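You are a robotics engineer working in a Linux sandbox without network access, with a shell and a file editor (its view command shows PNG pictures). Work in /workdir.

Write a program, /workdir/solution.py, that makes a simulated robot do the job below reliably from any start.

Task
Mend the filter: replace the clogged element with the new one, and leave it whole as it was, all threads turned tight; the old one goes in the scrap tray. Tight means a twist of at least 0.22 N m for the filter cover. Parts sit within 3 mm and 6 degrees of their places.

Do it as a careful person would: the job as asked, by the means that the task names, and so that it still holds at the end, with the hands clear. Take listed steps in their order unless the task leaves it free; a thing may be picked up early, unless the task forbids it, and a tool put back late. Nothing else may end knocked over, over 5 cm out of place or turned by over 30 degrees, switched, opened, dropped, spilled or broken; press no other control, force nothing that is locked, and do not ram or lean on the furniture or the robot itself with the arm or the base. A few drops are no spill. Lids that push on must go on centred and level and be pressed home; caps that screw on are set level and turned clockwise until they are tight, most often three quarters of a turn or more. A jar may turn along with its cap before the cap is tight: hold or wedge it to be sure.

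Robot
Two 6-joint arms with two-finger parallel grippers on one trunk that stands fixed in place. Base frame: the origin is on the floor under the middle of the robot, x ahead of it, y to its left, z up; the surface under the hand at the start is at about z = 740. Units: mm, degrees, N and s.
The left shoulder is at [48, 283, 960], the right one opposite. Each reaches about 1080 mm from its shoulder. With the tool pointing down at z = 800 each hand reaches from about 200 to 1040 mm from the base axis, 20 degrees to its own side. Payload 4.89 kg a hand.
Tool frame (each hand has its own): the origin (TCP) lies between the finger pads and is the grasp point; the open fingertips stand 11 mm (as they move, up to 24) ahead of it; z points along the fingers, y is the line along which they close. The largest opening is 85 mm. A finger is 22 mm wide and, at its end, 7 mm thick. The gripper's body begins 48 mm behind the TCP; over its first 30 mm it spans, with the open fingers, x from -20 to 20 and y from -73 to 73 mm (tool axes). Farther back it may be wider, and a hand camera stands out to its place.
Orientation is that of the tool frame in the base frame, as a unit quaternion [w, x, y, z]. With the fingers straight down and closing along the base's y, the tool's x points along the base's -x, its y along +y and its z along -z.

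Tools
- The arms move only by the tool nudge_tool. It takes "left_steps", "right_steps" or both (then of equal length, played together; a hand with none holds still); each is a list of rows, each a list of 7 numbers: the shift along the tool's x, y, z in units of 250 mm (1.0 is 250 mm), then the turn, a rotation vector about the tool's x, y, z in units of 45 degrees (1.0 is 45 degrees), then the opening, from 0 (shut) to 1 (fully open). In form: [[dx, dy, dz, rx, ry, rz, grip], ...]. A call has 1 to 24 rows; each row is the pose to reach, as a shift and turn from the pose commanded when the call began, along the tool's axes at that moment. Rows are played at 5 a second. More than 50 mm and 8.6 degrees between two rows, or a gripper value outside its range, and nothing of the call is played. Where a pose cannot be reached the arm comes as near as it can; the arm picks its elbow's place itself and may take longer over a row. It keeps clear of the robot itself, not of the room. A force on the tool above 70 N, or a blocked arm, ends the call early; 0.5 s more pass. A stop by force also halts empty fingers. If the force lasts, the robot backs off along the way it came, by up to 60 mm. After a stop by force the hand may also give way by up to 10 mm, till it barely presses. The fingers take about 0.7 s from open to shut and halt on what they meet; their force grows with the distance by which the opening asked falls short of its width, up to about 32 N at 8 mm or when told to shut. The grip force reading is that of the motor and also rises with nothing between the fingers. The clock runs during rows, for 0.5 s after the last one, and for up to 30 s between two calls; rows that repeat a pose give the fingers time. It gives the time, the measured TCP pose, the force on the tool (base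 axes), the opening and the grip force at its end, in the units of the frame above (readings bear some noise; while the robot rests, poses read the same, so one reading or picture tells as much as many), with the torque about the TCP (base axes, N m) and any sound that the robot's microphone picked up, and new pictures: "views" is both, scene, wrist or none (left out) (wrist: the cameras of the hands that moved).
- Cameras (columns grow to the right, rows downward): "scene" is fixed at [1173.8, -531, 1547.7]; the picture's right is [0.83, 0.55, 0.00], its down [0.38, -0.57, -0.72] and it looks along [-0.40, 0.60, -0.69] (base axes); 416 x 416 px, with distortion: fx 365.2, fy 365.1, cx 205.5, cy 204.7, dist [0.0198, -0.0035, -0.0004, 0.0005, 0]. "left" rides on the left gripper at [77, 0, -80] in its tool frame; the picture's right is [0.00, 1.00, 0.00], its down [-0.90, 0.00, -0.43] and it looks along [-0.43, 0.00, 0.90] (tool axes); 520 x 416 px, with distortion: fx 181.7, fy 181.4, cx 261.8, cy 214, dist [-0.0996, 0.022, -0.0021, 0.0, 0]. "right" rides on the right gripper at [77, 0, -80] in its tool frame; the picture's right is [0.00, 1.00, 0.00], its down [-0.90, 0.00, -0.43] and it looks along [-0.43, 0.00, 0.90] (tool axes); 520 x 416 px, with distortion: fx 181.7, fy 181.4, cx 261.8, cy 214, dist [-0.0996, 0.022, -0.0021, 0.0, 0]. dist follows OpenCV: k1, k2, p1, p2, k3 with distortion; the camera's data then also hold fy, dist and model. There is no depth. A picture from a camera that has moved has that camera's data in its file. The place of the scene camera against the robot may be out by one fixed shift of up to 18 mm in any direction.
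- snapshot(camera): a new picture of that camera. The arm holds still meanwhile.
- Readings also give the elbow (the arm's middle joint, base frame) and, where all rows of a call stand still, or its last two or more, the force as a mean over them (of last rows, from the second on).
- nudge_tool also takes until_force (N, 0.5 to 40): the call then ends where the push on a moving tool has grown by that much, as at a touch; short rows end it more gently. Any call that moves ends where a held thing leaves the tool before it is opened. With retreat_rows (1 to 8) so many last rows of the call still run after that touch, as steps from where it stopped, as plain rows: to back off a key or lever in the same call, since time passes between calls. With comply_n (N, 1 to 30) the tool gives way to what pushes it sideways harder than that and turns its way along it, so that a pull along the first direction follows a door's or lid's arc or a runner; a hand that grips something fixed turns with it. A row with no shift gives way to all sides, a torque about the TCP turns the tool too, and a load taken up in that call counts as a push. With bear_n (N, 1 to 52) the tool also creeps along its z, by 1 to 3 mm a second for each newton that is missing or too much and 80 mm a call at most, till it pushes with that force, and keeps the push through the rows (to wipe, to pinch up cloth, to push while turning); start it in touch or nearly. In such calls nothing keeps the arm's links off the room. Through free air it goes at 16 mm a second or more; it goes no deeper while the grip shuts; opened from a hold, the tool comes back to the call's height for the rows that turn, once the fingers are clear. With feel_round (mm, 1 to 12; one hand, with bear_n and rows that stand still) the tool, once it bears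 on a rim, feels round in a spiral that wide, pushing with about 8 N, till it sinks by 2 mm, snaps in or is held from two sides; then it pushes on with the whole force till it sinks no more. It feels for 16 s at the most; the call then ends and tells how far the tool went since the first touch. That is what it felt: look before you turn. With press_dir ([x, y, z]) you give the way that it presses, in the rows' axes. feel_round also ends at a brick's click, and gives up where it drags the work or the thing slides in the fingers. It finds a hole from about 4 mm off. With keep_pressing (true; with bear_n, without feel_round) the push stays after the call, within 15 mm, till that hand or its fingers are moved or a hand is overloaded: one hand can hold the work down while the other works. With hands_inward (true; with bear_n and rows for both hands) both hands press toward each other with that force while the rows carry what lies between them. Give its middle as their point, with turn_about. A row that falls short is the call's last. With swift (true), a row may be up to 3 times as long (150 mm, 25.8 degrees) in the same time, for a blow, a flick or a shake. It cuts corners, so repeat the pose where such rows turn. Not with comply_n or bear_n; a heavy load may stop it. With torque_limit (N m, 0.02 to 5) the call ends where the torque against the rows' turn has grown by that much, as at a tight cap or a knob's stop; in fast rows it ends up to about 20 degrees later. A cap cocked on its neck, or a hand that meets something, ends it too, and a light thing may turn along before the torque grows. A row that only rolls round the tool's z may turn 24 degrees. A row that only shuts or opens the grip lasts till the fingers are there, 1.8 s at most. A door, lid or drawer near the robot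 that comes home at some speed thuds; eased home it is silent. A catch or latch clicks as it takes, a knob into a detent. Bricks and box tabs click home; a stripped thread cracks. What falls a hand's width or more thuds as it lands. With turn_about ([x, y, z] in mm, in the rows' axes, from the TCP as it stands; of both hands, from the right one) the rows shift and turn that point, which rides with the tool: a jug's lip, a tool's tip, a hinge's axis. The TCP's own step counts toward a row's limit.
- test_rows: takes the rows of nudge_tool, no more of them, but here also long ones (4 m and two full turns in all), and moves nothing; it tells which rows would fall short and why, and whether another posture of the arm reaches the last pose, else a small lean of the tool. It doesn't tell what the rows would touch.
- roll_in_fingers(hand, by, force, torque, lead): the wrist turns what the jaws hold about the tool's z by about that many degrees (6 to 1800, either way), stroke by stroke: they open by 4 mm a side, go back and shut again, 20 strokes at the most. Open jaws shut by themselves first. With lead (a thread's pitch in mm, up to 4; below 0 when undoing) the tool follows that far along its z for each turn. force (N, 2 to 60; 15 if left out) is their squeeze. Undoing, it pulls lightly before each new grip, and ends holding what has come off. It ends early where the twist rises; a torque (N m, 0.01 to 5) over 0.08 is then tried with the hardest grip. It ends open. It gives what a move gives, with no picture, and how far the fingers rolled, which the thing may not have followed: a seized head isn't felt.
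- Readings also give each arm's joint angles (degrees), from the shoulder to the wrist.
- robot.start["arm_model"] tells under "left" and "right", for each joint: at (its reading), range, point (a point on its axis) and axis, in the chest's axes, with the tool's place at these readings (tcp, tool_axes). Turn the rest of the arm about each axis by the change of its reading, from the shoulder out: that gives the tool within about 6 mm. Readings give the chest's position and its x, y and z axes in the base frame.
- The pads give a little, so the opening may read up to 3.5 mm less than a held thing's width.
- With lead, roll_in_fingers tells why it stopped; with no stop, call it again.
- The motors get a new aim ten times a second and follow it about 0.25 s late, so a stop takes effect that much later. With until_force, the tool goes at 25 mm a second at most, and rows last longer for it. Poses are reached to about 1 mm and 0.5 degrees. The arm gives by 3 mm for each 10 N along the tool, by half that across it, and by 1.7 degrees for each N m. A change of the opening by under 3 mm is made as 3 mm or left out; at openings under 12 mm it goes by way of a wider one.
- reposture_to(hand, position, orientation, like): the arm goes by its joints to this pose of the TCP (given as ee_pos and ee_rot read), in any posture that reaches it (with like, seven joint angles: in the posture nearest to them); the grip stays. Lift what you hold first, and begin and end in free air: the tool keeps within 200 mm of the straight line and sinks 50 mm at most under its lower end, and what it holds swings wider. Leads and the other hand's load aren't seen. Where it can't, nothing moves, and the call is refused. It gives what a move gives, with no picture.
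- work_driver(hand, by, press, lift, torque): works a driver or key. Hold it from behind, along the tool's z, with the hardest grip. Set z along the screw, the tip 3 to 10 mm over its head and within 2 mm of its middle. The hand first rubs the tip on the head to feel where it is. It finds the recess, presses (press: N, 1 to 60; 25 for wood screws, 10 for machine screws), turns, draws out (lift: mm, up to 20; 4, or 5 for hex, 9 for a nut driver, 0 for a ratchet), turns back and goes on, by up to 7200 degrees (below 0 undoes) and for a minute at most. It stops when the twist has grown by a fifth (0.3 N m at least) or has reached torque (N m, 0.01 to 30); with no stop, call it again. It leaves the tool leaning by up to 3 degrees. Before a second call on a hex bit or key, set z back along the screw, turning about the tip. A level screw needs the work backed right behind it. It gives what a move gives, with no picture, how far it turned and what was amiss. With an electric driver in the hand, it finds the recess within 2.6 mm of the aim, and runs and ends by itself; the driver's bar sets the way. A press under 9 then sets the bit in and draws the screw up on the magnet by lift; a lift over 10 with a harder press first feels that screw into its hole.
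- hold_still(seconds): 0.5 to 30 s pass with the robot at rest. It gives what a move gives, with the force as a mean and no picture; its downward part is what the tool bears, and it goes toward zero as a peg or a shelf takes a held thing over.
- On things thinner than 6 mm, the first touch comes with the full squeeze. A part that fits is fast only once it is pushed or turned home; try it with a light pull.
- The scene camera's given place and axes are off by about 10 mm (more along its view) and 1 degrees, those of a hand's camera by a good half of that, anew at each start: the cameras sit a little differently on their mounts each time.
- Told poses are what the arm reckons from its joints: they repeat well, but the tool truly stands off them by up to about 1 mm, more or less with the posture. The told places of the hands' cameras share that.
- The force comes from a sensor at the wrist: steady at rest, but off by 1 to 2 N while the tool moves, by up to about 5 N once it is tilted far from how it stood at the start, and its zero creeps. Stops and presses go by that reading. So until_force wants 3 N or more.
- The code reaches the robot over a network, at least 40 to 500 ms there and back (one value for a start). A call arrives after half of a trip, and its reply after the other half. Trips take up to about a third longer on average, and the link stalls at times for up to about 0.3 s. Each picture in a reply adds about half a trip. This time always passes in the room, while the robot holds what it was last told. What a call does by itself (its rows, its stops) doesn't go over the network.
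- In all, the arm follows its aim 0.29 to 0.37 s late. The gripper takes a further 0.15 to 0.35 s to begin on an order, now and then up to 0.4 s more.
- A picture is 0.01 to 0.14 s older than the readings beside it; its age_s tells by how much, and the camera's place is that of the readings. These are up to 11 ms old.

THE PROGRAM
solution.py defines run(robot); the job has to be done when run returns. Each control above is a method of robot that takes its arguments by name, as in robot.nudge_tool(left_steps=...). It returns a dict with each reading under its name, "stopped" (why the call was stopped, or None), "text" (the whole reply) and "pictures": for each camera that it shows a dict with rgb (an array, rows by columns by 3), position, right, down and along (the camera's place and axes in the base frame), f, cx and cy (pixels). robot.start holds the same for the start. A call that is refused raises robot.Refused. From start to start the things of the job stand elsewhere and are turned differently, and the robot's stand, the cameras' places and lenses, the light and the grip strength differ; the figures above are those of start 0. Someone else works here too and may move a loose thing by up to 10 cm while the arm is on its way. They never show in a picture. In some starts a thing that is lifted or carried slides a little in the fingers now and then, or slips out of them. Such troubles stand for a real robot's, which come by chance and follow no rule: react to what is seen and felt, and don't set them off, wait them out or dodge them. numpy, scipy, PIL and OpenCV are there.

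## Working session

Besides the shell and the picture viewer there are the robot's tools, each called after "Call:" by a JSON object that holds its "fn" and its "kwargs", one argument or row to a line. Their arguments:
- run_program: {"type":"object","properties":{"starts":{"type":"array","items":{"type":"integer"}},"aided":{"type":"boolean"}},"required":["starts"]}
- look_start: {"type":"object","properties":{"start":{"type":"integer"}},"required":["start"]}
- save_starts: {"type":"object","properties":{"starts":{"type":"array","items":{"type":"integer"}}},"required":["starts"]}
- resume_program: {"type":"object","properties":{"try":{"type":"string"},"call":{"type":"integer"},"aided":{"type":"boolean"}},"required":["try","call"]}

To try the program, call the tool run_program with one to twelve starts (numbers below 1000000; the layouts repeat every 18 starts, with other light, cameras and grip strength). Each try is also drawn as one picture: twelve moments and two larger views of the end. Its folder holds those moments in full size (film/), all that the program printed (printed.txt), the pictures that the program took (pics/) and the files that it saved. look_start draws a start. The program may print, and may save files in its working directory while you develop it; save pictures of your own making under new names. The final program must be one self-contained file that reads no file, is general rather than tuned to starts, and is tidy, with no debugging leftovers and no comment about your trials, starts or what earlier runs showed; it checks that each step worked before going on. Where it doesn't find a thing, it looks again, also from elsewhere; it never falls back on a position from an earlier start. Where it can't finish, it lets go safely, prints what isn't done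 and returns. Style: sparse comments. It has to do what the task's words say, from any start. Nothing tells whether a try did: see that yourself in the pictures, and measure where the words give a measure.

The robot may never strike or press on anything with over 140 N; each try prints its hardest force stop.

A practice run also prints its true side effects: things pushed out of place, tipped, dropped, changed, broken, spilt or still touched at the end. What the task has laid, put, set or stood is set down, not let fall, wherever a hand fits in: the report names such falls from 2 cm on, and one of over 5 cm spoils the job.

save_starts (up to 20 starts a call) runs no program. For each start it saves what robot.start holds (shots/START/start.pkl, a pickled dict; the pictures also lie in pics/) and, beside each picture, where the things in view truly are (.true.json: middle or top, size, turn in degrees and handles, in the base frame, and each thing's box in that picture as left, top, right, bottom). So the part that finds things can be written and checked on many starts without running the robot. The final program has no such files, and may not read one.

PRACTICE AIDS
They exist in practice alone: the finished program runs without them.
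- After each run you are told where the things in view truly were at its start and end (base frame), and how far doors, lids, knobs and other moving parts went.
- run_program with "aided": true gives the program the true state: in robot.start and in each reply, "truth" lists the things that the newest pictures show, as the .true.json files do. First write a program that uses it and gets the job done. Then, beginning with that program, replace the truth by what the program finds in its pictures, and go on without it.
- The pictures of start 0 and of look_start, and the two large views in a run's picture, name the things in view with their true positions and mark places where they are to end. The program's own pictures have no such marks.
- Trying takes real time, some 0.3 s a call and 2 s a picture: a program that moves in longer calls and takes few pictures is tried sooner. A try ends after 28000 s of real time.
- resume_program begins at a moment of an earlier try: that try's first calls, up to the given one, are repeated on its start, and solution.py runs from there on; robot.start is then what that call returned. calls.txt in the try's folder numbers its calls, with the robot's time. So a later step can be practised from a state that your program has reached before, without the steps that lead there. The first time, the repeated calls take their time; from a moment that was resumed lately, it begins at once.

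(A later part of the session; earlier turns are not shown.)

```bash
                    self.room[name] = pose
                    self.unsure |= {name} & set(PARTS)
            for name in names:
                if name in self.unsure:
                    self.examine(name)
            if all(name in self.room for name in names):
                return
        raise Failed('cannot find the ' + ' and the '.join(name for name in names if name not in self.room))

    def examine(self, name):
        """Find out from close by how a part lies, or that it is not there."""
        views, near = self.close_views(name, 3), self.room[name].centre
        self.room.forget(name)
        self.unsure.discard(name)
        pose = self.room[name] = study(views, self.room, name, near)
        if name == 'valve' and pose.tilt < 20 and ('spring' not in self.room or 'spring' in self.unsure):
            trial = Room(self.room, valve=Pose(pose.centre), spring=riding(Pose(pose.centre)))
            trial.put(name, track(views, trial, name, 2.0))
            if borne_out(views, trial, 'spring', trial['spring']):
                self.room.update(trial)
                self.unsure.discard('spring')
        if not borne_out(views, self.room, name, self.room[name]):
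            self.room.forget(name)

    def confirm(self, views, name, rise=0.0):
        """Follow a thing and what rides on it in the views, and forget what they do not bear out."""
        if name in self.room:
            self.room.put(name, track(views, self.room, name, rise))
            for each in (name, *self.room.riders(name)):
                if each in self.room and not borne_out(views, self.room, each, self.room[each]):
                    self.room.forget(each)
        return name in self.room

    def review(self, view, names):
        """Note the things that have plainly gone elsewhere. Tells whether there are any."""
        moved = False
        for name in names:
            quality, shown = evidence([view], self.room, name, self.room[name])
            if shown > 0.3 and quality < 0.05:
                pose = spot(view, self.room.without(name, *self.room.riders(name)), name)
                if pose is not None and np.linalg.norm(pose.centre - self.room[name].centre) > 12:
                    self.room.put(name, pose)
                    self.unsure |= {name} & set(PARTS)
                    moved = True
        return moved

    def inspect(self, hand, name):
        """Look at a part from where the hand is, and at all else that shows."""
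        view, known = self.look(hand), len(self.room)
        self.confirm([view], name)
        others = [n for n in ('tray', *PARTS) if n in self.room and n not in (name, 'spring') and not self.room.on_filter(n)]
        if self.review(view, others) or len(self.room) < known:
            raise Changed()
        return self.room[name]

    def calibrate(self, hand):
        """Find how a hand's camera sits and where the filter stands, from views of it from all sides."""
        room = self.room
        for _ in range(3):
            hand.mount[:] = 0
            room['cover'] = room.seat('cover', -THREAD)
            views = list(self.circle(room['filter'].centre + 150 * UP, 170.0, 1, [hand])) + self.close_views('cover', 3, [hand])
            start = rest_near(views, room.without('cover'), 'filter', room['filter'].centre, 12.0)[0][1]

            def apply(values):
                room['filter'] = start.moved(at(values, 0), values[2] * UP)
                room['cover'] = room.seat('cover', -THREAD)
                hand.mount[:] = values[3:]

            misses = fit_edges(views, room, ['filter', 'cover'], apply, [10, 10, 5, 5, 5, 9, 0.7, 0.7, 0.7], (9, 6, 4, 2.5, 1.5))[1]
            if len(misses) > 100 and np.mean(np.abs(misses) < 0.6) > 0.6 and borne_out(views, room, 'filter', room['filter']):
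                return views
        raise Failed('cannot make out the filter')

    def survey(self):
        for hand in self.hands:
            self.top.see(View(self.robot.start['pictures'][hand.side], hand.mount, self.top))
            hand.follow([np.array([*hand.pose[:2], HIGH, 0, 0])])
        middle = self.top.cells[self.top.inward > 0].mean(0)
        self.search(['leaflet', 'filter'], self.scan(middle, HIGH - TABLE, lowest=HIGH - 1))
        self.main = min(self.hands, key=lambda hand: np.linalg.norm((hand.arm.base - self.room['filter'].centre)[:2]))
        views = self.calibrate(self.other(self.main)) + self.calibrate(self.main)
        self.room['leaflet'] = rest_near(views, self.room, 'leaflet', self.room['leaflet'].centre, 25.0)[0][1]
        self.room.update({name: self.room.seat(name) for name in ('old element', 'valve', 'spring')})
        self.search(['tray', 'new element'], itertools.chain(views[::-1], self.scan(self.room['filter'].centre, 250.0)))

    def held_outline(self, hand, reaches):
        """The held part's pose in the hand as its outline tells, and the mean miss."""
        room = Room(self.room, **{name: hand.in_room(pose) for name, pose in hand.load})
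        view = self.look(hand)
        pose, miss = sharpen([view], room, hand.load[0][0], [1.2, 1.5, 5, 0, 4, 0], reaches, hand.axes)
        return hand.in_hand(pose), miss, view

    def note_grip(self, hand, name, pose, riders):
        """The jaws have centred a part that stood at this pose: see where their middle truly is."""
        flat, pose = np.array([1.0, 0.0, 1.0]), hand.in_hand(pose)
        hand.hold(name, Pose(pose.centre * flat, pose.axis * flat), riders)
        if name != 'spring':
            hand.seen = self.held_outline(hand, (4, 2.5, 1.5))[0]
            hand.middles.append(np.clip(hand.seen.centre[1], -1.5, 1.5))
        hand.hold(name, hand.load[0][1].moved([0, np.median(hand.middles or 0), 0]), riders)

    def check_grip(self, hand):
        """Allow for what the part has slid in the fingers since."""
        (name, held), riders = hand.load[0], [rider for rider, _ in hand.load[1:]]
        if name == 'spring':
            return
        now, miss, view = self.held_outline(hand, (8, 5, 3, 2, 1.5))
        then, since = (view.pixels(hand.in_room(pose).world(np.outer([-1, 1], UP) * PARTS[name].half)) for pose in (hand.seen, now))
        if np.abs(since - then).max() > 0.8 and miss < 0.5:
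            flat = np.array([1.0, 0.0, 1.0])
            hand.hold(name, Pose(held.centre + (now.centre - hand.seen.centre) * flat, held.axis + (now.axis - hand.seen.axis) * flat), riders)
            hand.seen = now
E
cat > src/60_job.py <<'E'


# ---------------------------------------------------------------- the job

TIGHT = 0.36
STACK = ('old element', 'new element', 'valve', 'spring', 'cover')
SPIRAL = [np.zeros(3)] + [radius * direction(angle) for radius, angles in ((1.1, (0, 180, 90, 270)), (2.0, (0, 180, 60, 240, 120, 300)))
                          for angle in angles]


class Job(Eyes):
    def __init__(self, robot):
        super().__init__(robot)
        self.move = None
        self.flats = 0.0         # a heading across two of the cover's flats
        self.screwed = True
        self.laid = set()        # parts set where they have to end,
        self.unchecked = set()   # and those of them that want a look

    # ---- carrying

    def free_spots(self, name, near, pitch=30.0):
        """Bare places on the table in front of the leaflet, as rows of (x, y, cost), nearest first."""
        room, offsets = self.room, np.arange(-540.0, 541.0, pitch)
        points = np.array([room['filter'].centre + [a, b, 5] for a in offsets for b in offsets])
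        points = points[(room.beyond_leaflet(points) < -40) & self.top.bare(points)]
        skip = (name, *room.riders(name))
        gap = np.minimum(room.gap(points, skip), room.gap(points + 25 * UP, skip)) - PARTS[name].radius
        gap[room.without(*skip).ground(points) > TABLE + 1] = 0
        others = [np.linalg.norm(points - room[n].centre, axis=1) for n in PARTS if n in room and n not in skip]
        crowd = np.maximum(0, 120 - np.min(others + [np.full(len(points), 999.0)], 0))
        cost = 0.5 * np.linalg.norm(points[:, :2] - near[:2], axis=1) + 2 * np.maximum(0, 45 - gap) + crowd
        spots = np.column_stack([points[:, :2], cost])[gap > 18]
        return spots[np.argsort(spots[:, 2])]

    def ready_spots(self, name, spots):
        """Those spots from which the main hand can take the standing part with its fingers straight down."""
        part, hand = PARTS[name], self.main
        held = grasp(part, 0.0, 0.0, [(part.seat - part.floor, 0.0, 0.0)])
        spots = spots[np.linalg.norm(spots[:, :2] - hand.arm.base[:2], axis=1) < hand.arm.upper + hand.arm.fore + 80][:60]
        centres = np.column_stack([spots[:, :2], np.full(len(spots), TABLE + part.half)])
        cost = np.min([comfort(hand, self.room, holding(held, centres, hand.facing(centres) + roll, 0.0), 50.0,
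                               min(85.0, part.width + 26.0), skip=(name, *self.room.riders(name))) for roll in (-90, -45, 0, 45, 90)], 0)
        return np.column_stack([spots[:, :2], spots[:, 2] + cost])[np.isfinite(cost)]

    def plan(self, name, goals, hands=None, leans=LEANS, pose=None):
        if not len(goals.spots):
            return None
        riders = self.room.riders(name)
        seated = pose is None and self.room.on_filter(name) and self.room[name].tilt < 12
        return plan_move(self.room, name, pose or self.room[name], goals, hands or [self.main, self.other(self.main)],
                         leans[np.abs(leans) <= 20] if riders else leans, seated, riders)

    def take(self, name, move):
        """Go over a part, look at it again, grip it and lift it."""
        hand, before, self.move = self.use(move.hand), self.room[name], move
        if hand.opening > move.opening + 3:
            hand.grip(move.opening)
        hand.go(raised(move.pick, move.hover))
        if hand.opening < move.opening - 3:
            hand.grip(move.opening)
        pose, riders = self.inspect(hand, name), self.room.riders(name)
        if np.linalg.norm(pose.centre - before.centre) > 6 or pose.axis @ before.axis < 0.99:
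            raise Changed()
        yaw = move.pick[3] + wrap(heading(pose.axis) - heading(before.axis)) * (4 < pose.tilt < 176)
        pick = holding(move.held.moved([0, np.median(hand.middles or 0), 0]), pose.centre[None], [yaw], move.pick[4])[0]
        hand.settle(raised(pick, move.hover))
        self.room.forget(name)
        self.laid -= {name, *riders}
        if hand.follow([pick], 4.0, until_force=5):
            raise Bumped(f'a finger met something on the way down to the {name}')
        hand.settle(pick)
        hand.grip(0)
        if abs(hand.width - PARTS[name].width) > 4.5:
            raise Bumped(f'the fingers shut to {hand.width} mm on the {name}')
        self.note_grip(hand, name, pose, riders)
        if move.lift > 12 and hand.follow([raised(pick, 8.0)], 2.0, until_force=15):
            raise Bumped(f'the {name} is stuck')
        hand.follow([raised(pick, move.lift)], 12.0)

    def release(self, move):
        hand = move.hand
        load = {name: hand.in_room(pose) for name, pose in hand.load}
        name = hand.load[0][0]
        hand.grip(PARTS[name].loose)
        self.room.update(load)
        rest = at(load[name].centre, move.goals.ground + PARTS[name].height(move.goals.tilt))
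        self.room.put(name, Pose(rest, direction(heading(load[name].axis), move.goals.tilt)))
        hand.rise(max(move.hover, 30.0))
        return set(load)

    def set_down(self, move):
        hand, name = move.hand, move.hand.load[0][0]
        hand.go(raised(move.place, move.goals.lift))
        if not hand.follow([raised(move.place, -12.0)], 1.6, until_force=3.5):
            raise Bumped(f'nothing under the {name}')
        if hand.pose[2] > move.place[2] + 20:
            raise Bumped(f'something under the {name}')
        return self.release(move)

    def way_up(self, name, spots, pose, steps):
        """The first of at most so many moves that leave a part standing."""
        part = PARTS[name]
        if steps == 1:
            return self.plan(name, Goals(spots[::max(1, len(spots) // 24)]), pose=pose)
        now = pose or self.room[name]
        roomy = spots[self.room.gap(np.column_stack([spots[:, :2], np.full(len(spots), TABLE + 5)]), (name,)) > 75]
        for tilt in [t for t in part.rests[1:] if -100 < t - now.tilt < 25]:
            for spot, way in itertools.product(roomy[::max(1, len(roomy) // 14)], np.arange(0.0, 360.0 if tilt < 180 else 1.0, 45.0)):
                there = Pose(at(spot, TABLE + part.height(tilt)), direction(way, tilt))
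                move = self.plan(name, Goals(spot, tilt=tilt, headings=np.array([way])), pose=pose)
                if move and self.way_up(name, spots, there, steps - 1):
                    return move
        return None

    def bring_near(self, name):
        """One move toward having a part stand on the table within easy reach of the main hand."""
        pose = self.room[name]
        move = self.plan(name, Goals(self.ready_spots(name, self.free_spots(name, self.room['filter'].centre))[:30]))
        spots = self.free_spots(name, pose.centre)[:200]
        if pose.tilt < 20:
            move = move or self.plan(name, Goals(self.ready_spots(name, spots)))
        for steps in (1, 2, 3):
            move = move or self.way_up(name, spots, None, steps)
        if move is None:
            raise Failed(f'the {name} cannot be taken where it lies')
        self.take(name, move)
        self.set_down(move)
        self.inspect(move.hand, name)

    def scrap(self, name):
        tray, tilt = self.room['tray'], self.room[name].tilt
        offsets = np.array([(a, b, 0) for a in (-30, -15, 0, 15, 30) for b in (-12, 0, 12)], float)
        spots = np.column_stack([tray.world(offsets)[:, :2], 2 * np.linalg.norm(offsets, axis=1)])
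        if tilt < 45:
            goals = Goals(spots, TABLE + TRAY_FLOOR, lift=40.0)
        else:
            goals = Goals(np.repeat(spots[4:11:3], 2, 0), TABLE + TRAY_FLOOR, 90.0, tray.yaw + np.tile([0.0, 180.0], 3), lift=40.0)
        move = self.plan(name, goals)
        if move is None:
            return self.bring_near(name)
        self.take(name, move)
        move.hand.go(raised(move.place, goals.lift))
        view = self.look(move.hand)
        if not self.confirm([view], 'tray'):
            self.search(['tray'], [view])
        move.place[:2] += self.room['tray'].world(tray.local(at(move.spot, TABLE)))[:2] - move.spot[:2]
        self.lay(self.set_down(move))

    # ---- putting back

    def lay(self, names):
        self.laid |= names
        self.unchecked |= names

    def install(self, name):
        part, hand, room = PARTS[name], self.main, self.room
        under = {'valve': 'new element', 'spring': 'valve'}.get(name, 'filter')
        seat = at(room[under].centre, TABLE + part.seat)
        goals = Goals(at(seat, 0), seat[2] - part.half, floor=TABLE + part.floor, lift=part.mouth + 5 - part.seat + part.half)
        move = self.plan(name, goals, [hand], np.zeros(1)) if room[name].tilt < 4 else None
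        if move is None:
            return self.bring_near(name)
        self.take(name, move)
        hand.go(raised(move.place, goals.lift))
        self.insert(move, seat)
        if name == 'cover':
            self.screw_on()
        else:
            self.lay(self.release(move))

    def insert(self, move, seat):
        """Lower the held part to its seat. Where it catches on an edge, try a little to the sides."""
        hand, name, aim = move.hand, move.hand.load[0][0], seat

        def over(point, height):
            held = hand.load[0][1]
            lean = -np.degrees(np.arctan2(held.axis[0], -held.axis[2]))
            return raised(holding(held, point[None], move.place[3:4], lean)[0], height)

        self.check_grip(hand)
        hand.settle(over(aim, move.goals.lift))
        for catch in PARTS[name].catches:
            for offset in SPIRAL:
                point = aim + offset @ tool_axes(move.place).T
                hand.follow([over(point, catch + 3.5)], 3.0, until_force=4)
                if hand.pose[2] > over(point, catch + 6)[2]:
                    raise Bumped(f'something is in the way of the {name}')
                hand.settle(over(point, catch + 3.5))
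                if hand.sink(5.5):
                    aim = point
                    break
                hand.follow([over(point, catch + 3.5)])
                self.check_grip(hand)
            else:
                raise Bumped(f'the {name} does not go in')
        hand.follow([over(aim, -6.0)], 1.0, until_force=3.5)
        if hand.pose[2] > over(aim, 4.0)[2]:
            raise Bumped(f'the {name} does not go home')

    def check(self):
        """Look at what has been laid, in the tray or on the filter."""
        names = ['old element'] if 'old element' in self.unchecked else [n for n in ('cover', 'valve', 'spring', 'new element')
                                                                         if n in self.unchecked]
        views = self.close_views(names[0], 2, [self.main] if self.room.on_filter(names[0]) else None)
        if 'old element' in names:
            self.confirm(views, 'tray')
        for name in names:
            if name != 'spring' or not ('valve' in names and 'valve' in self.room and self.room.riders('valve')):
                self.confirm(views, name, 3.0 * (name != 'old element'))
        self.unchecked -= set(names)

    # ---- the thread

    def grip_cover(self, roll):
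        """Grip the cover on the filter across two flats, with the wrist rolled about so far. Gives force and twist before."""
        hand, centre = self.use(self.main), self.room.seat('cover', -THREAD / 2).centre
        yaw = hand.facing(centre) + roll
        pose = np.array([*centre + tip_reach(58) * UP, yaw + (self.flats - yaw + 15) % 30 - 15, 0.0])
        if hand.opening < 85:
            hand.grip(85.0)
        if np.linalg.norm(hand.pose[:3] - pose[:3]) > 15:
            hand.go(raised(pose, 45.0))
            if hand.follow([pose], 5.0, until_force=7):
                raise Bumped('a finger met the cover')
        elif abs(hand.pose[3] - pose[3]) > 2:
            hand.roll(hand.pose[3] - pose[3], step=23.0)
        hand.settle(pose)
        rest = hand.feel()
        hand.grip(0)
        if abs(hand.width - 58.5) > 4:
            raise Bumped(f'the fingers shut to {hand.width} mm on the cover')
        return rest

    def turn_cover(self, angle, **options):
        """Clockwise by this angle, following the thread. Gives the angle made and whether the twist ended it."""
        hand, start, stopped = self.main, self.main.pose[3], False
        for share in np.diff(np.linspace(0, angle, 1 + int(np.ceil(abs(angle) / 190)))):
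            stopped = stopped or hand.roll(share, share / 360 * PITCH, **options)
        self.flats += hand.pose[3] - start
        return start - hand.pose[3], stopped

    def comes_free(self, rest):
        hand, before = self.main, self.main.pose[2]
        hand.play([[0, 0, -z, 0, 0, 0] for z in (1, 2, 3, 3, 3)])
        free = hand.pose[2] - before > 2 and hand.feel()[0][2] - rest[0][2] > -3
        hand.play([[0, 0, z, 0, 0, 0] for z in (1, 2, 3)])
        return free

    def unscrew(self):
        for _ in range(10):
            rest = self.grip_cover(-135.0)
            self.turn_cover(-270.0)
            if self.comes_free(rest):
                self.main.grip(85.0)
                self.room['cover'], self.screwed = self.room.seat('cover'), False
                return
        raise Failed('the cover does not come off')

    def pull_tight(self, rest):
        for _ in range(14):
            self.turn_cover(2.5)
            if self.main.feel()[1][2] - rest[1][2] > TIGHT:
                return True
        return False

    def screw_on(self):
        hand, turned = self.main, 0.0
        hand.load, self.flats, self.screwed = [], hand.pose[3], True
        self.room['cover'] = self.room.seat('cover')
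        while turned < 1900:
            rest = self.grip_cover(135.0)
            if turned < 300:
                hand.play([[0, 0, 0.8, 0, 0, 0], [0, 0, 1.5, 0, 0, 0]])
            angle, stopped = self.turn_cover(255.0, torque_limit=0.2)
            turned += max(angle, 30.0)
            if stopped and self.pull_tight(rest):
                hand.grip(85.0)
                hand.rise(45.0)
                self.room['cover'] = self.room.seat('cover', -min(THREAD, turned / 360 * PITCH))
                return self.lay({'cover'})
        raise Bumped('the cover does not get tight')

    # ---- mishaps

    def put_aside(self, hand):
        """Set what the hand holds down on the table."""
        (name, held), move = hand.load[0], self.move
        part, centre = PARTS[name], hand.in_room(held).centre
        if np.linalg.norm((centre - self.room['filter'].centre)[:2]) < 30:
            if hand.follow([raised(hand.pose, max(0.0, TABLE + part.mouth + 5 + part.half - centre[2]))], 3.0, until_force=20):
                raise Bumped(f'the {name} is stuck')
        move.goals = Goals(self.free_spots(name, centre)[:60], tilt=move.goals.tilt)
        _, places, costs = placings(hand, self.room, name, move.held, move.goals, move.place[4], ())
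        if not np.isfinite(costs).any():
            raise Bumped(f'no place for the {name}')
        move.place = places[np.argmin(costs + 0.2 * np.abs(places[:, 3] - hand.pose[3]))]
        self.set_down(move)

    def let_go(self, hand):
        """Lower whatever is still between the fingers until it bears on something, open them and draw back."""
        hand.load = []
        hand.feel()
        if hand.opening == 0 and hand.width > 8:
            with contextlib.suppress(Bumped):
                hand.follow([raised(hand.pose, min(0.0, TABLE + 22 - hand.pose[2]))], 2.0, until_force=4)
        if hand.opening == 0:
            hand.grip(min(85.0, max(hand.width + 18, 50.0)))
        with contextlib.suppress(Bumped):
            hand.rise(np.clip(TABLE + 160 - hand.pose[2], 15.0, 60.0))

    def recover(self, trouble):
        hand = self.active
        self.unchecked = set(self.laid)
        if hand.load and not isinstance(trouble, Dropped):
            with contextlib.suppress(Bumped, Dropped):
                return self.put_aside(hand)
        self.let_go(hand)

    # ---- the order of work

    def step(self):
        """Do the next thing. Gives False when nothing is left."""
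        room = self.room
        lost = [name for name in ('tray', 'cover', *STACK[:-1]) if name not in room]
        self.laid = {name for name in self.laid if name not in lost and ('tray' in lost or room.in_place(name))}
        todo = next((name for name in STACK if name not in self.laid), None)
        if todo in STACK[1:]:
            self.laid &= set(STACK[:STACK.index(todo)])
        self.unchecked &= {'old element', 'cover'} & self.laid if 'cover' in self.laid else self.laid
        if lost:
            here = self.active.tool.centre
            self.search(lost, itertools.chain([self.look(self.active)], self.scan(here, 230.0)))
        elif self.unsure:
            self.examine(min(self.unsure))
        elif self.screwed and 'cover' not in self.laid:
            self.unscrew()
        else:
            in_way = [name for name in STACK[:0:-1] if name not in self.laid and room.on_filter(name) and name not in room.riders('valve')]
            if in_way:
                self.bring_near(in_way[0])
            elif self.unchecked:
                self.check()
            elif todo == 'old element':
                self.scrap(todo)
            elif todo:
                self.install(todo)
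            else:
                return False
        return True

    def mend(self):
        self.survey()
        self.flats = float(self.room['filter'].yaw)
        for _ in range(90):
            try:
                if not self.step():
                    return
            except Changed:
                continue
            except (Bumped, Dropped) as trouble:
                self.recover(trouble)
        raise Failed('too many mishaps')

    def withdraw(self):
        for hand in (self.active, self.other(self.active)):
            with contextlib.suppress(Bumped, Failed):
                hand.go(hand.home)


def run(robot):
    job = Job(robot)
    try:
        job.mend()
    except (Failed, Bumped) as trouble:
        if job.active.opening == 0:
            with contextlib.suppress(Bumped, Failed):
                job.recover(trouble)
        missing = [name for name in STACK if name not in job.laid]
        print(f'Not done ({trouble}). Not in place: the ' + ', the '.join(missing) + '.')
    job.withdraw()
E
sed -i 's/^import itertools/import contextlib\nimport itertools/' src/00_head.py
sed -i 's/        self.middles = \[\]  /        self.seen = None            # the held part'"'"'s pose in the hand as its outline last told\n        self.middles = []  /' src/30_hand.py
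python - <<'E'
p='/workdir/dev/src/10_parts.py'
s=open(p).read()
s=s.replace("""        rides = name == 'valve' and 'spring' in self and np.linalg.norm""","""        rides = name == 'valve' and {name, 'spring'} <= set(self) and np.linalg.norm""")
s=s.replace("""        self.update({rider: riding(pose) for rider in self.riders(name)} if name in self else {}, **{name: pose})""","""        self.update({rider: riding(pose) for rider in self.riders(name)}, **{name: pose})""")
s=s.replace("""        for each in (*self.riders(name), name) if name in self else ():
            del self[each]""","""        for each in (*self.riders(name), name):
            self.pop(each, None)""")
open(p,'w').write(s)
E
cat > trace.py <<'E'


import pickle, time, traceback
np.set_printoptions(precision=1, suppress=True, linewidth=200)
TRUE = {'cover': 'filter cover', 'valve': 'bypass valve', 'spring': 'hold-down spring', 'old element': 'clogged element', 'new element': 'new element', 'tray': 'scrap tray'}
LOG, LINES, TRUTH, STACKED = [], [], {}, []
def say(*a): LINES.append('%5.0f ' % JOB.reply['t'] + '  ' * len(STACKED) + ' '.join(map(str, a)))
def show(p): return 'None' if p is None else f'{p.centre} t{p.tilt:.0f}' + (f' h{heading(p.axis):.0f}' if 1 < p.tilt < 179 else '')
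def off(n, p=None):
    p = p or JOB.room.get(n); t = TRUTH.get(TRUE.get(n))
    if p is None or t is None or 'centre' not in t: return f'{n}: {show(p)}' + (f' true {t.get("centre")} t{t["tilt"]}' if t else '')
    return f'{n}: {show(p)} off {p.centre - t["centre"]} true t{t["tilt"]}'
def traced(cls, name, after=None):
    f = getattr(cls, name)
    def g(self, *a, **k):
        label = name + ' ' + ' '.join(str(x) for x in a if isinstance(x, (str, Exception)) or isinstance(x, list) and x and isinstance(x[0], str))
        for x in a:
            if isinstance(x, Move): label += f' {x.hand.side} pick {x.pick} place {x.place} tilt {x.goals.tilt} cost {x.cost:.0f}'
        say(label); STACKED.append(label.strip())
        try:
            r = f(self, *a, **k)
            if after: say(after(self, r, *a))
            return r
        except Exception as e:
            if not getattr(e, 'said', 0): say('!!', type(e).__name__, e, self.active.pose if hasattr(self, 'active') else ''); e.said = 1
            raise
        finally: STACKED.pop()
    setattr(cls, name, g)
def grip_line(s, r, hand, *a):
    n, p = hand.load[0]; t = TRUTH.get(TRUE[n])
    return f'held {p.centre} pitch {np.degrees(np.arctan2(p.axis[0], -p.axis[2])):.1f} w {hand.width}' + (f' true {hand.tool.local(np.array(t["centre"]))} t{t["tilt"]}' if t else '')
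for n in ('unscrew', 'bring_near', 'scrap', 'install', 'take', 'insert', 'screw_on', 'recover', 'put_aside', 'let_go', 'search', 'set_down'): traced(Job, n)
traced(Job, 'examine', lambda s, r, n: off(n) + (' | ' + off('spring') if n == 'valve' else ''))
traced(Job, 'confirm', lambda s, r, v, n, *a: off(n) + ' q %.2f %.2f' % (evidence(v, s.room, n, s.room[n]) if n in s.room else (0, 0)) + (' rider %.2f' % evidence(v, s.room, 'spring', s.room['spring'])[0] if s.room.riders(n) else ''))
traced(Job, 'calibrate', lambda s, r, h: f'{h.side} mount {h.mount} yaw {s.room["filter"].yaw:.1f} ' + off('cover') + f' leaflet {s.room["leaflet"].centre} {s.room["leaflet"].yaw:.0f}')
traced(Job, 'survey', lambda s, r: f'leaflet {s.room["leaflet"].centre} {s.room["leaflet"].yaw:.0f} true ' + (str(np.array(TRUTH['leaflet']['centre']) - 96.5 * direction(TRUTH['leaflet']['yaw'] + 90.)) + str(TRUTH['leaflet']['yaw']) if 'leaflet' in TRUTH else '') + ' ' + off('tray'))
traced(Job, 'check'); traced(Job, 'note_grip', grip_line); traced(Job, 'check_grip', grip_line)
traced(Job, 'pull_tight', lambda s, r, rest: f'{r} twist {s.main.read("ft_torque")[2] - rest[1][2]:.2f}')
traced(Hand, 'sink', lambda s, r, d: f'{r} at {s.pose} f {s.read("mean force")}')
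_spot = spot
def spot(view, room, name):
    p = _spot(view, room, name); say('spot', off(name, p) if p else name + ' none', '%.2f %.2f' % evidence([view], room, name, p) if p else ''); return p
def look(self, hand):
    hand.feel()
    r = self.robot.snapshot(camera=hand.side)
    T = {t['name']: t for t in r.get('truth', [])}; TRUTH.update(T)
    LOG.append(dict(tag='/'.join(s.split(' pick')[0] for s in STACKED), cam=hand.side, pic=r['pictures'][hand.side], truth=T, mount=hand.mount.copy(), t=self.reply['t'],
                    reply={k: v for k, v in self.reply.items() if k not in ('pictures', 'truth', 'text')},
                    room={n: (p.centre, p.frame, p.yaw) for n, p in self.room.items()}, load=[(n, p.centre, p.axis) for n, p in hand.load]))
    say('look #%d' % (len(LOG) - 1), hand.side, hand.pose)
    view = View(r['pictures'][hand.side], hand.mount, self.top, hand.tool, hand.width)
    self.top.see(view)
    return view
Job.look = look
_init = Job.__init__
def init(self, robot):
    global JOB
    JOB = self; _init(self, robot)
Job.__init__ = init
_run = run
def run(robot):
    t0 = time.process_time()
    try: _run(robot)
    except Exception: LINES.append(traceback.format_exc()); print(LINES[-1][-300:])
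    finally:
        open('trace.txt', 'w').write('\n'.join(LINES) + '\n')
        pickle.dump(dict(start=dict(robot.start), log=LOG), open('log.pkl', 'wb'))
        print('pics', len(LOG), 'cpu %.0f' % (time.process_time() - t0), [l.split('!!')[1][:60] for l in LINES if '!!' in l][:8])
E
cat > build.sh <<'E'
#!/bin/bash
# usage: build.sh [extra files appended]
cd /workdir
cat dev/src/{00_head,10_parts,20_arm,30_hand,40_plan,45_view,47_find,50_eyes,60_job}.py "$@" > solution.py
python -m pyflakes solution.py 2>/dev/null | head; python -c "import solution"; rm -rf __pycache__
E
./build.sh dev/trace.py
```

```text
(no output)
```

Call:
{"fn": "run_program", "kwargs": {
  "starts": [0,1],
  "aided": true
}}

```text
start 0: the program ran to its end; ended at 2292 s after 1724 calls; force stops 0; side effects: none; picture: runs/017_start0/film.png
truly, at the start (base frame, mm): new element middle [900.0, 211.0, 780.0], turned 64.0 degrees; filter cover middle [870.0, 60.0, 848.0], turned 90.0 degrees; scrap tray top [860.0, -190.0, 744.0], turned 92.0 degrees; leaflet middle [639.0, 26.0, 873.0], turned 87.0 degrees; wipes carton middle [530.0, 530.0, 795.0], turned 84.0 degrees
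truly, at the end (base frame, mm): new element middle [900.0, 211.0, 780.0], turned 64.0 degrees; bypass valve middle [931.0, 330.0, 753.0], turned 93.0 degrees; hold-down spring middle [931.0, 330.0, 769.0], turned 93.0 degrees; filter cover middle [810.0, 270.0, 777.0], turned 90.0 degrees; clogged element middle [780.0, -61.0, 780.0], turned 87.0 degrees; scrap tray top [860.0, -190.0, 744.0], turned 92.0 degrees; wipes carton middle [530.0, 530.0, 795.0], turned 84.0 degrees
Not done (too many mishaps). Not in place: the old element, the new element, the valve, the spring, the cover.
pics 279 cpu 259 []

start 1: the program ran to its end; ended at 2717 s after 1770 calls; force stops 16, the hardest at 97 N; side effects: none; picture: runs/017_start1/film.png
truly, at the start (base frame, mm): new element middle [697.0, 156.0, 780.0], turned 52.0 degrees; filter cover middle [770.0, 10.0, 848.0], turned 90.0 degrees; scrap tray top [760.0, -240.0, 744.0], turned 92.0 degrees; leaflet middle [496.0, -91.0, 873.0], turned 98.0 degrees; scrap tray middle [760.0, -240.0, 756.0], turned 92.0 degrees; wipes carton middle [430.0, 480.0, 795.0], turned 84.0 degrees
truly, at the end (base frame, mm): new element middle [697.0, 156.0, 780.0], turned 52.0 degrees; bypass valve middle [645.0, 1.0, 753.0], turned 76.0 degrees; hold-down spring middle [646.0, 1.0, 769.0], turned 68.0 degrees; filter cover middle [857.0, 152.0, 777.0], turned 53.0 degrees; clogged element middle [646.0, 92.0, 780.0], turned 103.0 degrees; scrap tray top [760.0, -240.0, 744.0], turned 92.0 degrees; wipes carton middle [430.0, 480.0, 795.0], turned 84.0 degrees
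Not done (too many mishaps). Not in place: the old element, the new element, the valve, the spring, the cover.
pics 218 cpu 326 [' Bumped stopped in row 10 (left hand): the force on the tool', ' Bumped stopped in row 10 (left hand): the force on the tool', ' Bumped stopped in row 9 (left hand): the force on the tool ', ' Bumped stopped in row 10 (left hand): the force on the tool', ' Bumped stopped in row 10 (left hand): the force on the tool', ' Bumped the left hand fell short [ 767.9   14.9  913.8 -149.', ' Bumped stopped in row 10 (left hand): the force on the tool', ' Bumped the left hand fell short [ 767.    14.7  913.1 -146.']
```

```bash
cd /workdir; head -150 runs/017_start0/trace.txt | cut -c1-220
```

```text
    0 survey 
    2   search ['leaflet', 'filter']
   10     look #0 left [ 841.2  146.4 1120.7  104.   -15. ]
   10     spot leaflet: [740.4  12.2 740. ] t0 0.78 0.71
   10     spot filter: [873.1  56.9 740. ] t0 0.81 0.97
   10   calibrate 
   19     look #1 right [ 834.7   38.3 1054.4   21.9   15.3]
   26     look #2 right [872.1  48.6 914.5 -97.8 -14.7]
   31     look #3 right [865.4  53.6 913.8  22.5  15.1]
   37     look #4 right [861.2  66.  910.8 142.1 -29.6]
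   37     right mount [-1.9  5.  -4.2  0.2  0.2 -0.4] yaw 89.9 cover: [869.3  61.6 848. ] t0 off [-0.7  1.6  0. ] true t0 leaflet [740.4  12.2 740. ] 86
   37   calibrate 
   47     look #5 left [ 826.6   73.1 1053.9  -15.2   14.9]
   52     look #6 left [ 869.6   62.1  914.7 -135.1    0.1]
   57     look #7 left [869.5  61.9 915.  -15.5   0.2]
   62     look #8 left [869.4  61.7 914.6 105.2   0.1]
   62     left mount [-0.6  3.6  6.  -0.2  0.4 -0. ] yaw 270.5 cover: [869.3  61.3 848. ] t0 off [-0.7  1.3  0. ] true t0 leaflet [740.4  12.2 740. ] 86
   62   search ['tray', 'new element']
   62     spot tray: [ 861.2 -186.7  740. ] t0 off [  1.2   3.3 -16. ] true t0 0.56 0.21
   62     spot new element: [898.4 212.3 780.1] t0 off [-1.6  1.3  0.1] true t0 0.47 0.85
   62     examine new element
   68       look #9 left [898.2 211.9 850.5 114.9   0.1]
   73       look #10 left [898.9 212.5 850.4  -4.7   0.2]
   78       look #11 left [ 898.2  211.9  849.9 -125.1   -0.1]
   78       new element: [899.3 211.9 780.1] t0 off [-0.7  0.9  0.1] true t0
   78   leaflet [733.5  16.9 740. ] 86 true [735.4  20.9 873. ]87.0 tray: [ 861.2 -186.7  740. ] t0 off [  1.2   3.3 -16. ] true t0
   78 unscrew 
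  162 bring_near cover
  162   take cover left pick [869.3  61.3 873.3  -0.2   0. ] place [809.3 271.3 796.4  -1.1   0. ] tilt 0.0 cost 121
  168     look #12 left [869.   61.2 938.6  -0.3  -0.1]
  168     confirm cover
  168       cover: [868.9  60.5 854. ] t0 off [-1.1  0.5  0. ] true t0 q 0.73 0.91
  177     note_grip cover
  178       look #13 left [868.7  60.6 873.8  -0.3  -0.1]
  178       held [-0.2 -0.  19.8] pitch 0.1 w 58.0 true [-1.3 -0.7 19.8] t0
  181   set_down  left pick [869.3  61.3 873.3  -0.2   0. ] place [809.3 271.3 796.4  -1.1   0. ] tilt 0.0 cost 121
  194   look #14 left [809.6 271.2 862.4  -1.   -0.2]
  194   confirm cover
  194     cover: [809.5 270.8 777.1] t0 off [-0.5  0.8  0.1] true t0 q 0.93 0.97
  194 bring_near valve
  194   take valve left pick [869.3  61.3 871.1  -0.2   0. ] place [929.3 331.3 773.1   3.    0. ] tilt 0.0 cost 141
  199     look #15 left [868.8  60.3 915.   -0.3   0.2]
  199     confirm valve
  199       valve: [869.7  60.7 851. ] t0 off [-0.3  0.7 -0. ] true t0 q 0.97 0.39 rider 0.51
  205     note_grip valve
  206       look #16 left [869.7  60.7 871.    0.1  -0. ]
  206       held [-0.   0.  20.1] pitch 0.0 w 31.2 true [-0.3 -0.6 19. ] t0
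  209   set_down  left pick [869.3  61.3 871.1  -0.2   0. ] place [929.3 331.3 773.1   3.    0. ] tilt 0.0 cost 141
  221   look #17 left [930.6 330.9 817.2   3.2  -0.3]
  221   confirm valve
  221     valve: [930.1 331.  753. ] t0 off [-0.9  1.  -0. ] true t0 q 0.99 0.37 rider 0.50
  221 scrap old element
  221   bring_near old element
  221     take old element left pick [869.3  61.3 846.7 -45.2   0. ] place [779.3 -58.7 820.8 -54.7   0. ] tilt 0.0 cost 129
  228       look #18 left [868.4  61.3 906.5 -45.4  -0.3]
  228       confirm old element
  228         old element: [869.2  61.  806. ] t0 off [-0.8  1.   0. ] true t0 q 0.37 0.20
  235       note_grip old element
  236         look #19 left [869.   60.6 846.7 -44.9   0. ]
  236         held [ 0.2 -0.  40.7] pitch -0.0 w 40.0 true [-1.1  0.1 40.7] t0
  239     set_down  left pick [869.3  61.3 846.7 -45.2   0. ] place [779.3 -58.7 820.8 -54.7   0. ] tilt 0.0 cost 129
  250     look #20 left [779.1 -59.2 880.6 -54.7  -0.2]
  250     confirm old element
  250       old element: [778.6 -58.6 780.1] t0 off [-1.4  1.4  0.1] true t0 q 0.70 0.73
  250 scrap old element
  250   bring_near old element
  250     take old element left pick [778.6 -58.6 820.8 -54.7   0. ] place [779.3 -58.7 820.8 -54.7   0. ] tilt 0.0 cost 127
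  256       look #21 left [778.2 -58.1 857.  -54.7   0.2]
  256       confirm old element
  256         old element: [778.4 -58.6 780.1] t0 off [-1.6  1.4  0.1] true t0 q 0.80 0.75
  263       note_grip old element
  264         look #22 left [778.5 -58.4 821.  -54.6   0.4]
  264         held [ 0.2 -0.1 40.9] pitch -0.4 w 40.0 true [-1.3 -0.4 41. ] t0
  265     set_down  left pick [778.6 -58.6 820.8 -54.7   0. ] place [779.3 -58.7 820.8 -54.7   0. ] tilt 0.0 cost 127
  273     look #23 left [778.7 -58.9 856.9 -54.8   0.3]
  273     confirm old element
  273       old element: [778.6 -59.4 780.1] t0 off [-1.4  0.6  0.1] true t0 q 0.79 0.75
  273 scrap old element
  273   bring_near old element
  273     take old element left pick [778.6 -59.4 820.8 -54.8   0. ] place [779.3 -58.7 820.8 -54.7   0. ] tilt 0.0 cost 127
  279       look #24 left [778.9 -59.5 857.6 -54.7  -0.3]
  279       confirm old element
  279         old element: [778.5 -59.4 780.1] t0 off [-1.5  0.6  0.1] true t0 q 0.78 0.74
  285       note_grip old element
  286         look #25 left [778.7 -59.5 821.3 -54.7   0.1]
  286         held [ 0.3 -0.1 41.2] pitch -0.1 w 40.0 true [-1.3 -0.7 41.3] t0
  287     set_down  left pick [778.6 -59.4 820.8 -54.8   0. ] place [779.3 -58.7 820.8 -54.7   0. ] tilt 0.0 cost 127
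  295     look #26 left [779.1 -58.8 857.4 -54.7  -0.1]
  295     confirm old element
  295       old element: [778.5 -59.1 780.1] t0 off [-1.5  0.9  0.1] true t0 q 0.80 0.74
  295 scrap old element
  295   bring_near old element
  295     take old element left pick [778.5 -59.1 820.8 -54.8   0. ] place [779.3 -58.7 820.8 -54.7   0. ] tilt 0.0 cost 127
  301       look #27 left [779.1 -58.8 857.4 -54.7   0.1]
  301       confirm old element
  301         old element: [778.5 -59.2 780.1] t0 off [-1.5  0.8  0.1] true t0 q 0.76 0.75
  310       note_grip old element
  311         look #28 left [778.5 -59.4 820.3 -54.7   0.2]
  311         held [ 0.2 -0.2 40.2] pitch -0.2 w 40.0 true [-1.5 -0.7 40.3] t0
  312     set_down  left pick [778.5 -59.1 820.8 -54.8   0. ] place [779.3 -58.7 820.8 -54.7   0. ] tilt 0.0 cost 127
  320     look #29 left [780.1 -59.3 855.8 -54.7  -0.4]
  320     confirm old element
  320       old element: [779.5 -59.3 780.1] t0 off [-1.5  0.7  0.1] true t0 q 0.82 0.74
  320 scrap old element
  320   bring_near old element
  320     take old element left pick [779.5 -59.3 820.8 -54.7   0. ] place [779.3 -58.7 820.8 -54.7   0. ] tilt 0.0 cost 127
  326       look #30 left [779.2 -59.8 856.8 -54.6   0.2]
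  326       confirm old element
  326         old element: [779.8 -59.4 780.1] t0 off [-1.2  0.6  0.1] true t0 q 0.78 0.74
  337       note_grip old element
  338         look #31 left [780.  -59.5 820.5 -55.1  -0.2]
  338         held [ 0.1 -0.4 40.4] pitch 0.2 w 40.0 true [-1.3 -0.7 40.5] t0
  339     set_down  left pick [779.5 -59.3 820.8 -54.7   0. ] place [779.3 -58.7 820.8 -54.7   0. ] tilt 0.0 cost 127
  347     look #32 left [779.4 -58.8 856.6 -54.6  -0.2]
  347     confirm old element
  347       old element: [778.9 -58.3 780.1] t0 off [-1.1  0.7  0.1] true t0 q 0.74 0.75
  347 scrap old element
  347   bring_near old element
  347     take old element left pick [778.9 -58.3 820.8 -54.7   0. ] place [779.3 -58.7 820.8 -54.7   0. ] tilt 0.0 cost 127
  353       look #33 left [778.7 -57.8 857.5 -54.6   0.3]
  353       confirm old element
  353         old element: [779.2 -58.3 780.1] t0 off [-0.8  0.7  0.1] true t0 q 0.74 0.74
  360       note_grip old element
  361         look #34 left [779.6 -57.8 821.  -54.6   0. ]
  361         held [-0.1 -0.5 40.9] pitch -0.0 w 40.0 true [-2.  -0.8 41. ] t0
  362     set_down  left pick [778.9 -58.3 820.8 -54.7   0. ] place [779.3 -58.7 820.8 -54.7   0. ] tilt 0.0 cost 127
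  370     look #35 left [779.5 -58.9 857.3 -54.5  -0. ]
  370     confirm old element
  370       old element: [779.6 -59.3 780.1] t0 off [-0.4  0.7  0.1] true t0 q 0.80 0.75
  370 scrap old element
  370   bring_near old element
  370     take old element left pick [779.6 -59.3 820.8 -54.7   0. ] place [779.3 -58.7 820.8 -54.7   0. ] tilt 0.0 cost 127
  376       look #36 left [779.1 -59.  856.7 -55.    0.1]
  376       confirm old element
  376         old element: [779.5 -59.3 780.1] t0 off [-0.5  0.7  0.1] true t0 q 0.74 0.74
  384       note_grip old element
  385         look #37 left [780.2 -59.2 820.8 -54.4   0.1]
  385         held [ 0.4 -0.5 40.7] pitch -0.1 w 40.0 true [-1.  -0.  40.8] t0
  386     set_down  left pick [779.6 -59.3 820.8 -54.7   0. ] place [779.3 -58.7 820.8 -54.7   0. ] tilt 0.0 cost 127
  394     look #38 left [779.4 -58.7 857.2 -54.8  -0.3]
  394     confirm old element
  394       old element: [778.9 -59.  780.1] t0 off [-1.1  1.   0.1] true t0 q 0.81 0.75
  394 scrap old element
  394   bring_near old element
  394     take old element left pick [778.9 -59.  820.8 -54.7   0. ] place [779.3 -58.7 820.8 -54.7   0. ] tilt 0.0 cost 127
  400       look #39 left [778.8 -58.8 856.5 -54.4   0.2]
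  400       confirm old element
  400         old element: [778.9 -58.9 780.1] t0 off [-1.1  1.1  0.1] true t0 q 0.83 0.75
  405       note_grip old element
  406         look #40 left [779.4 -58.3 821.2 -54.8  -0.2]
```

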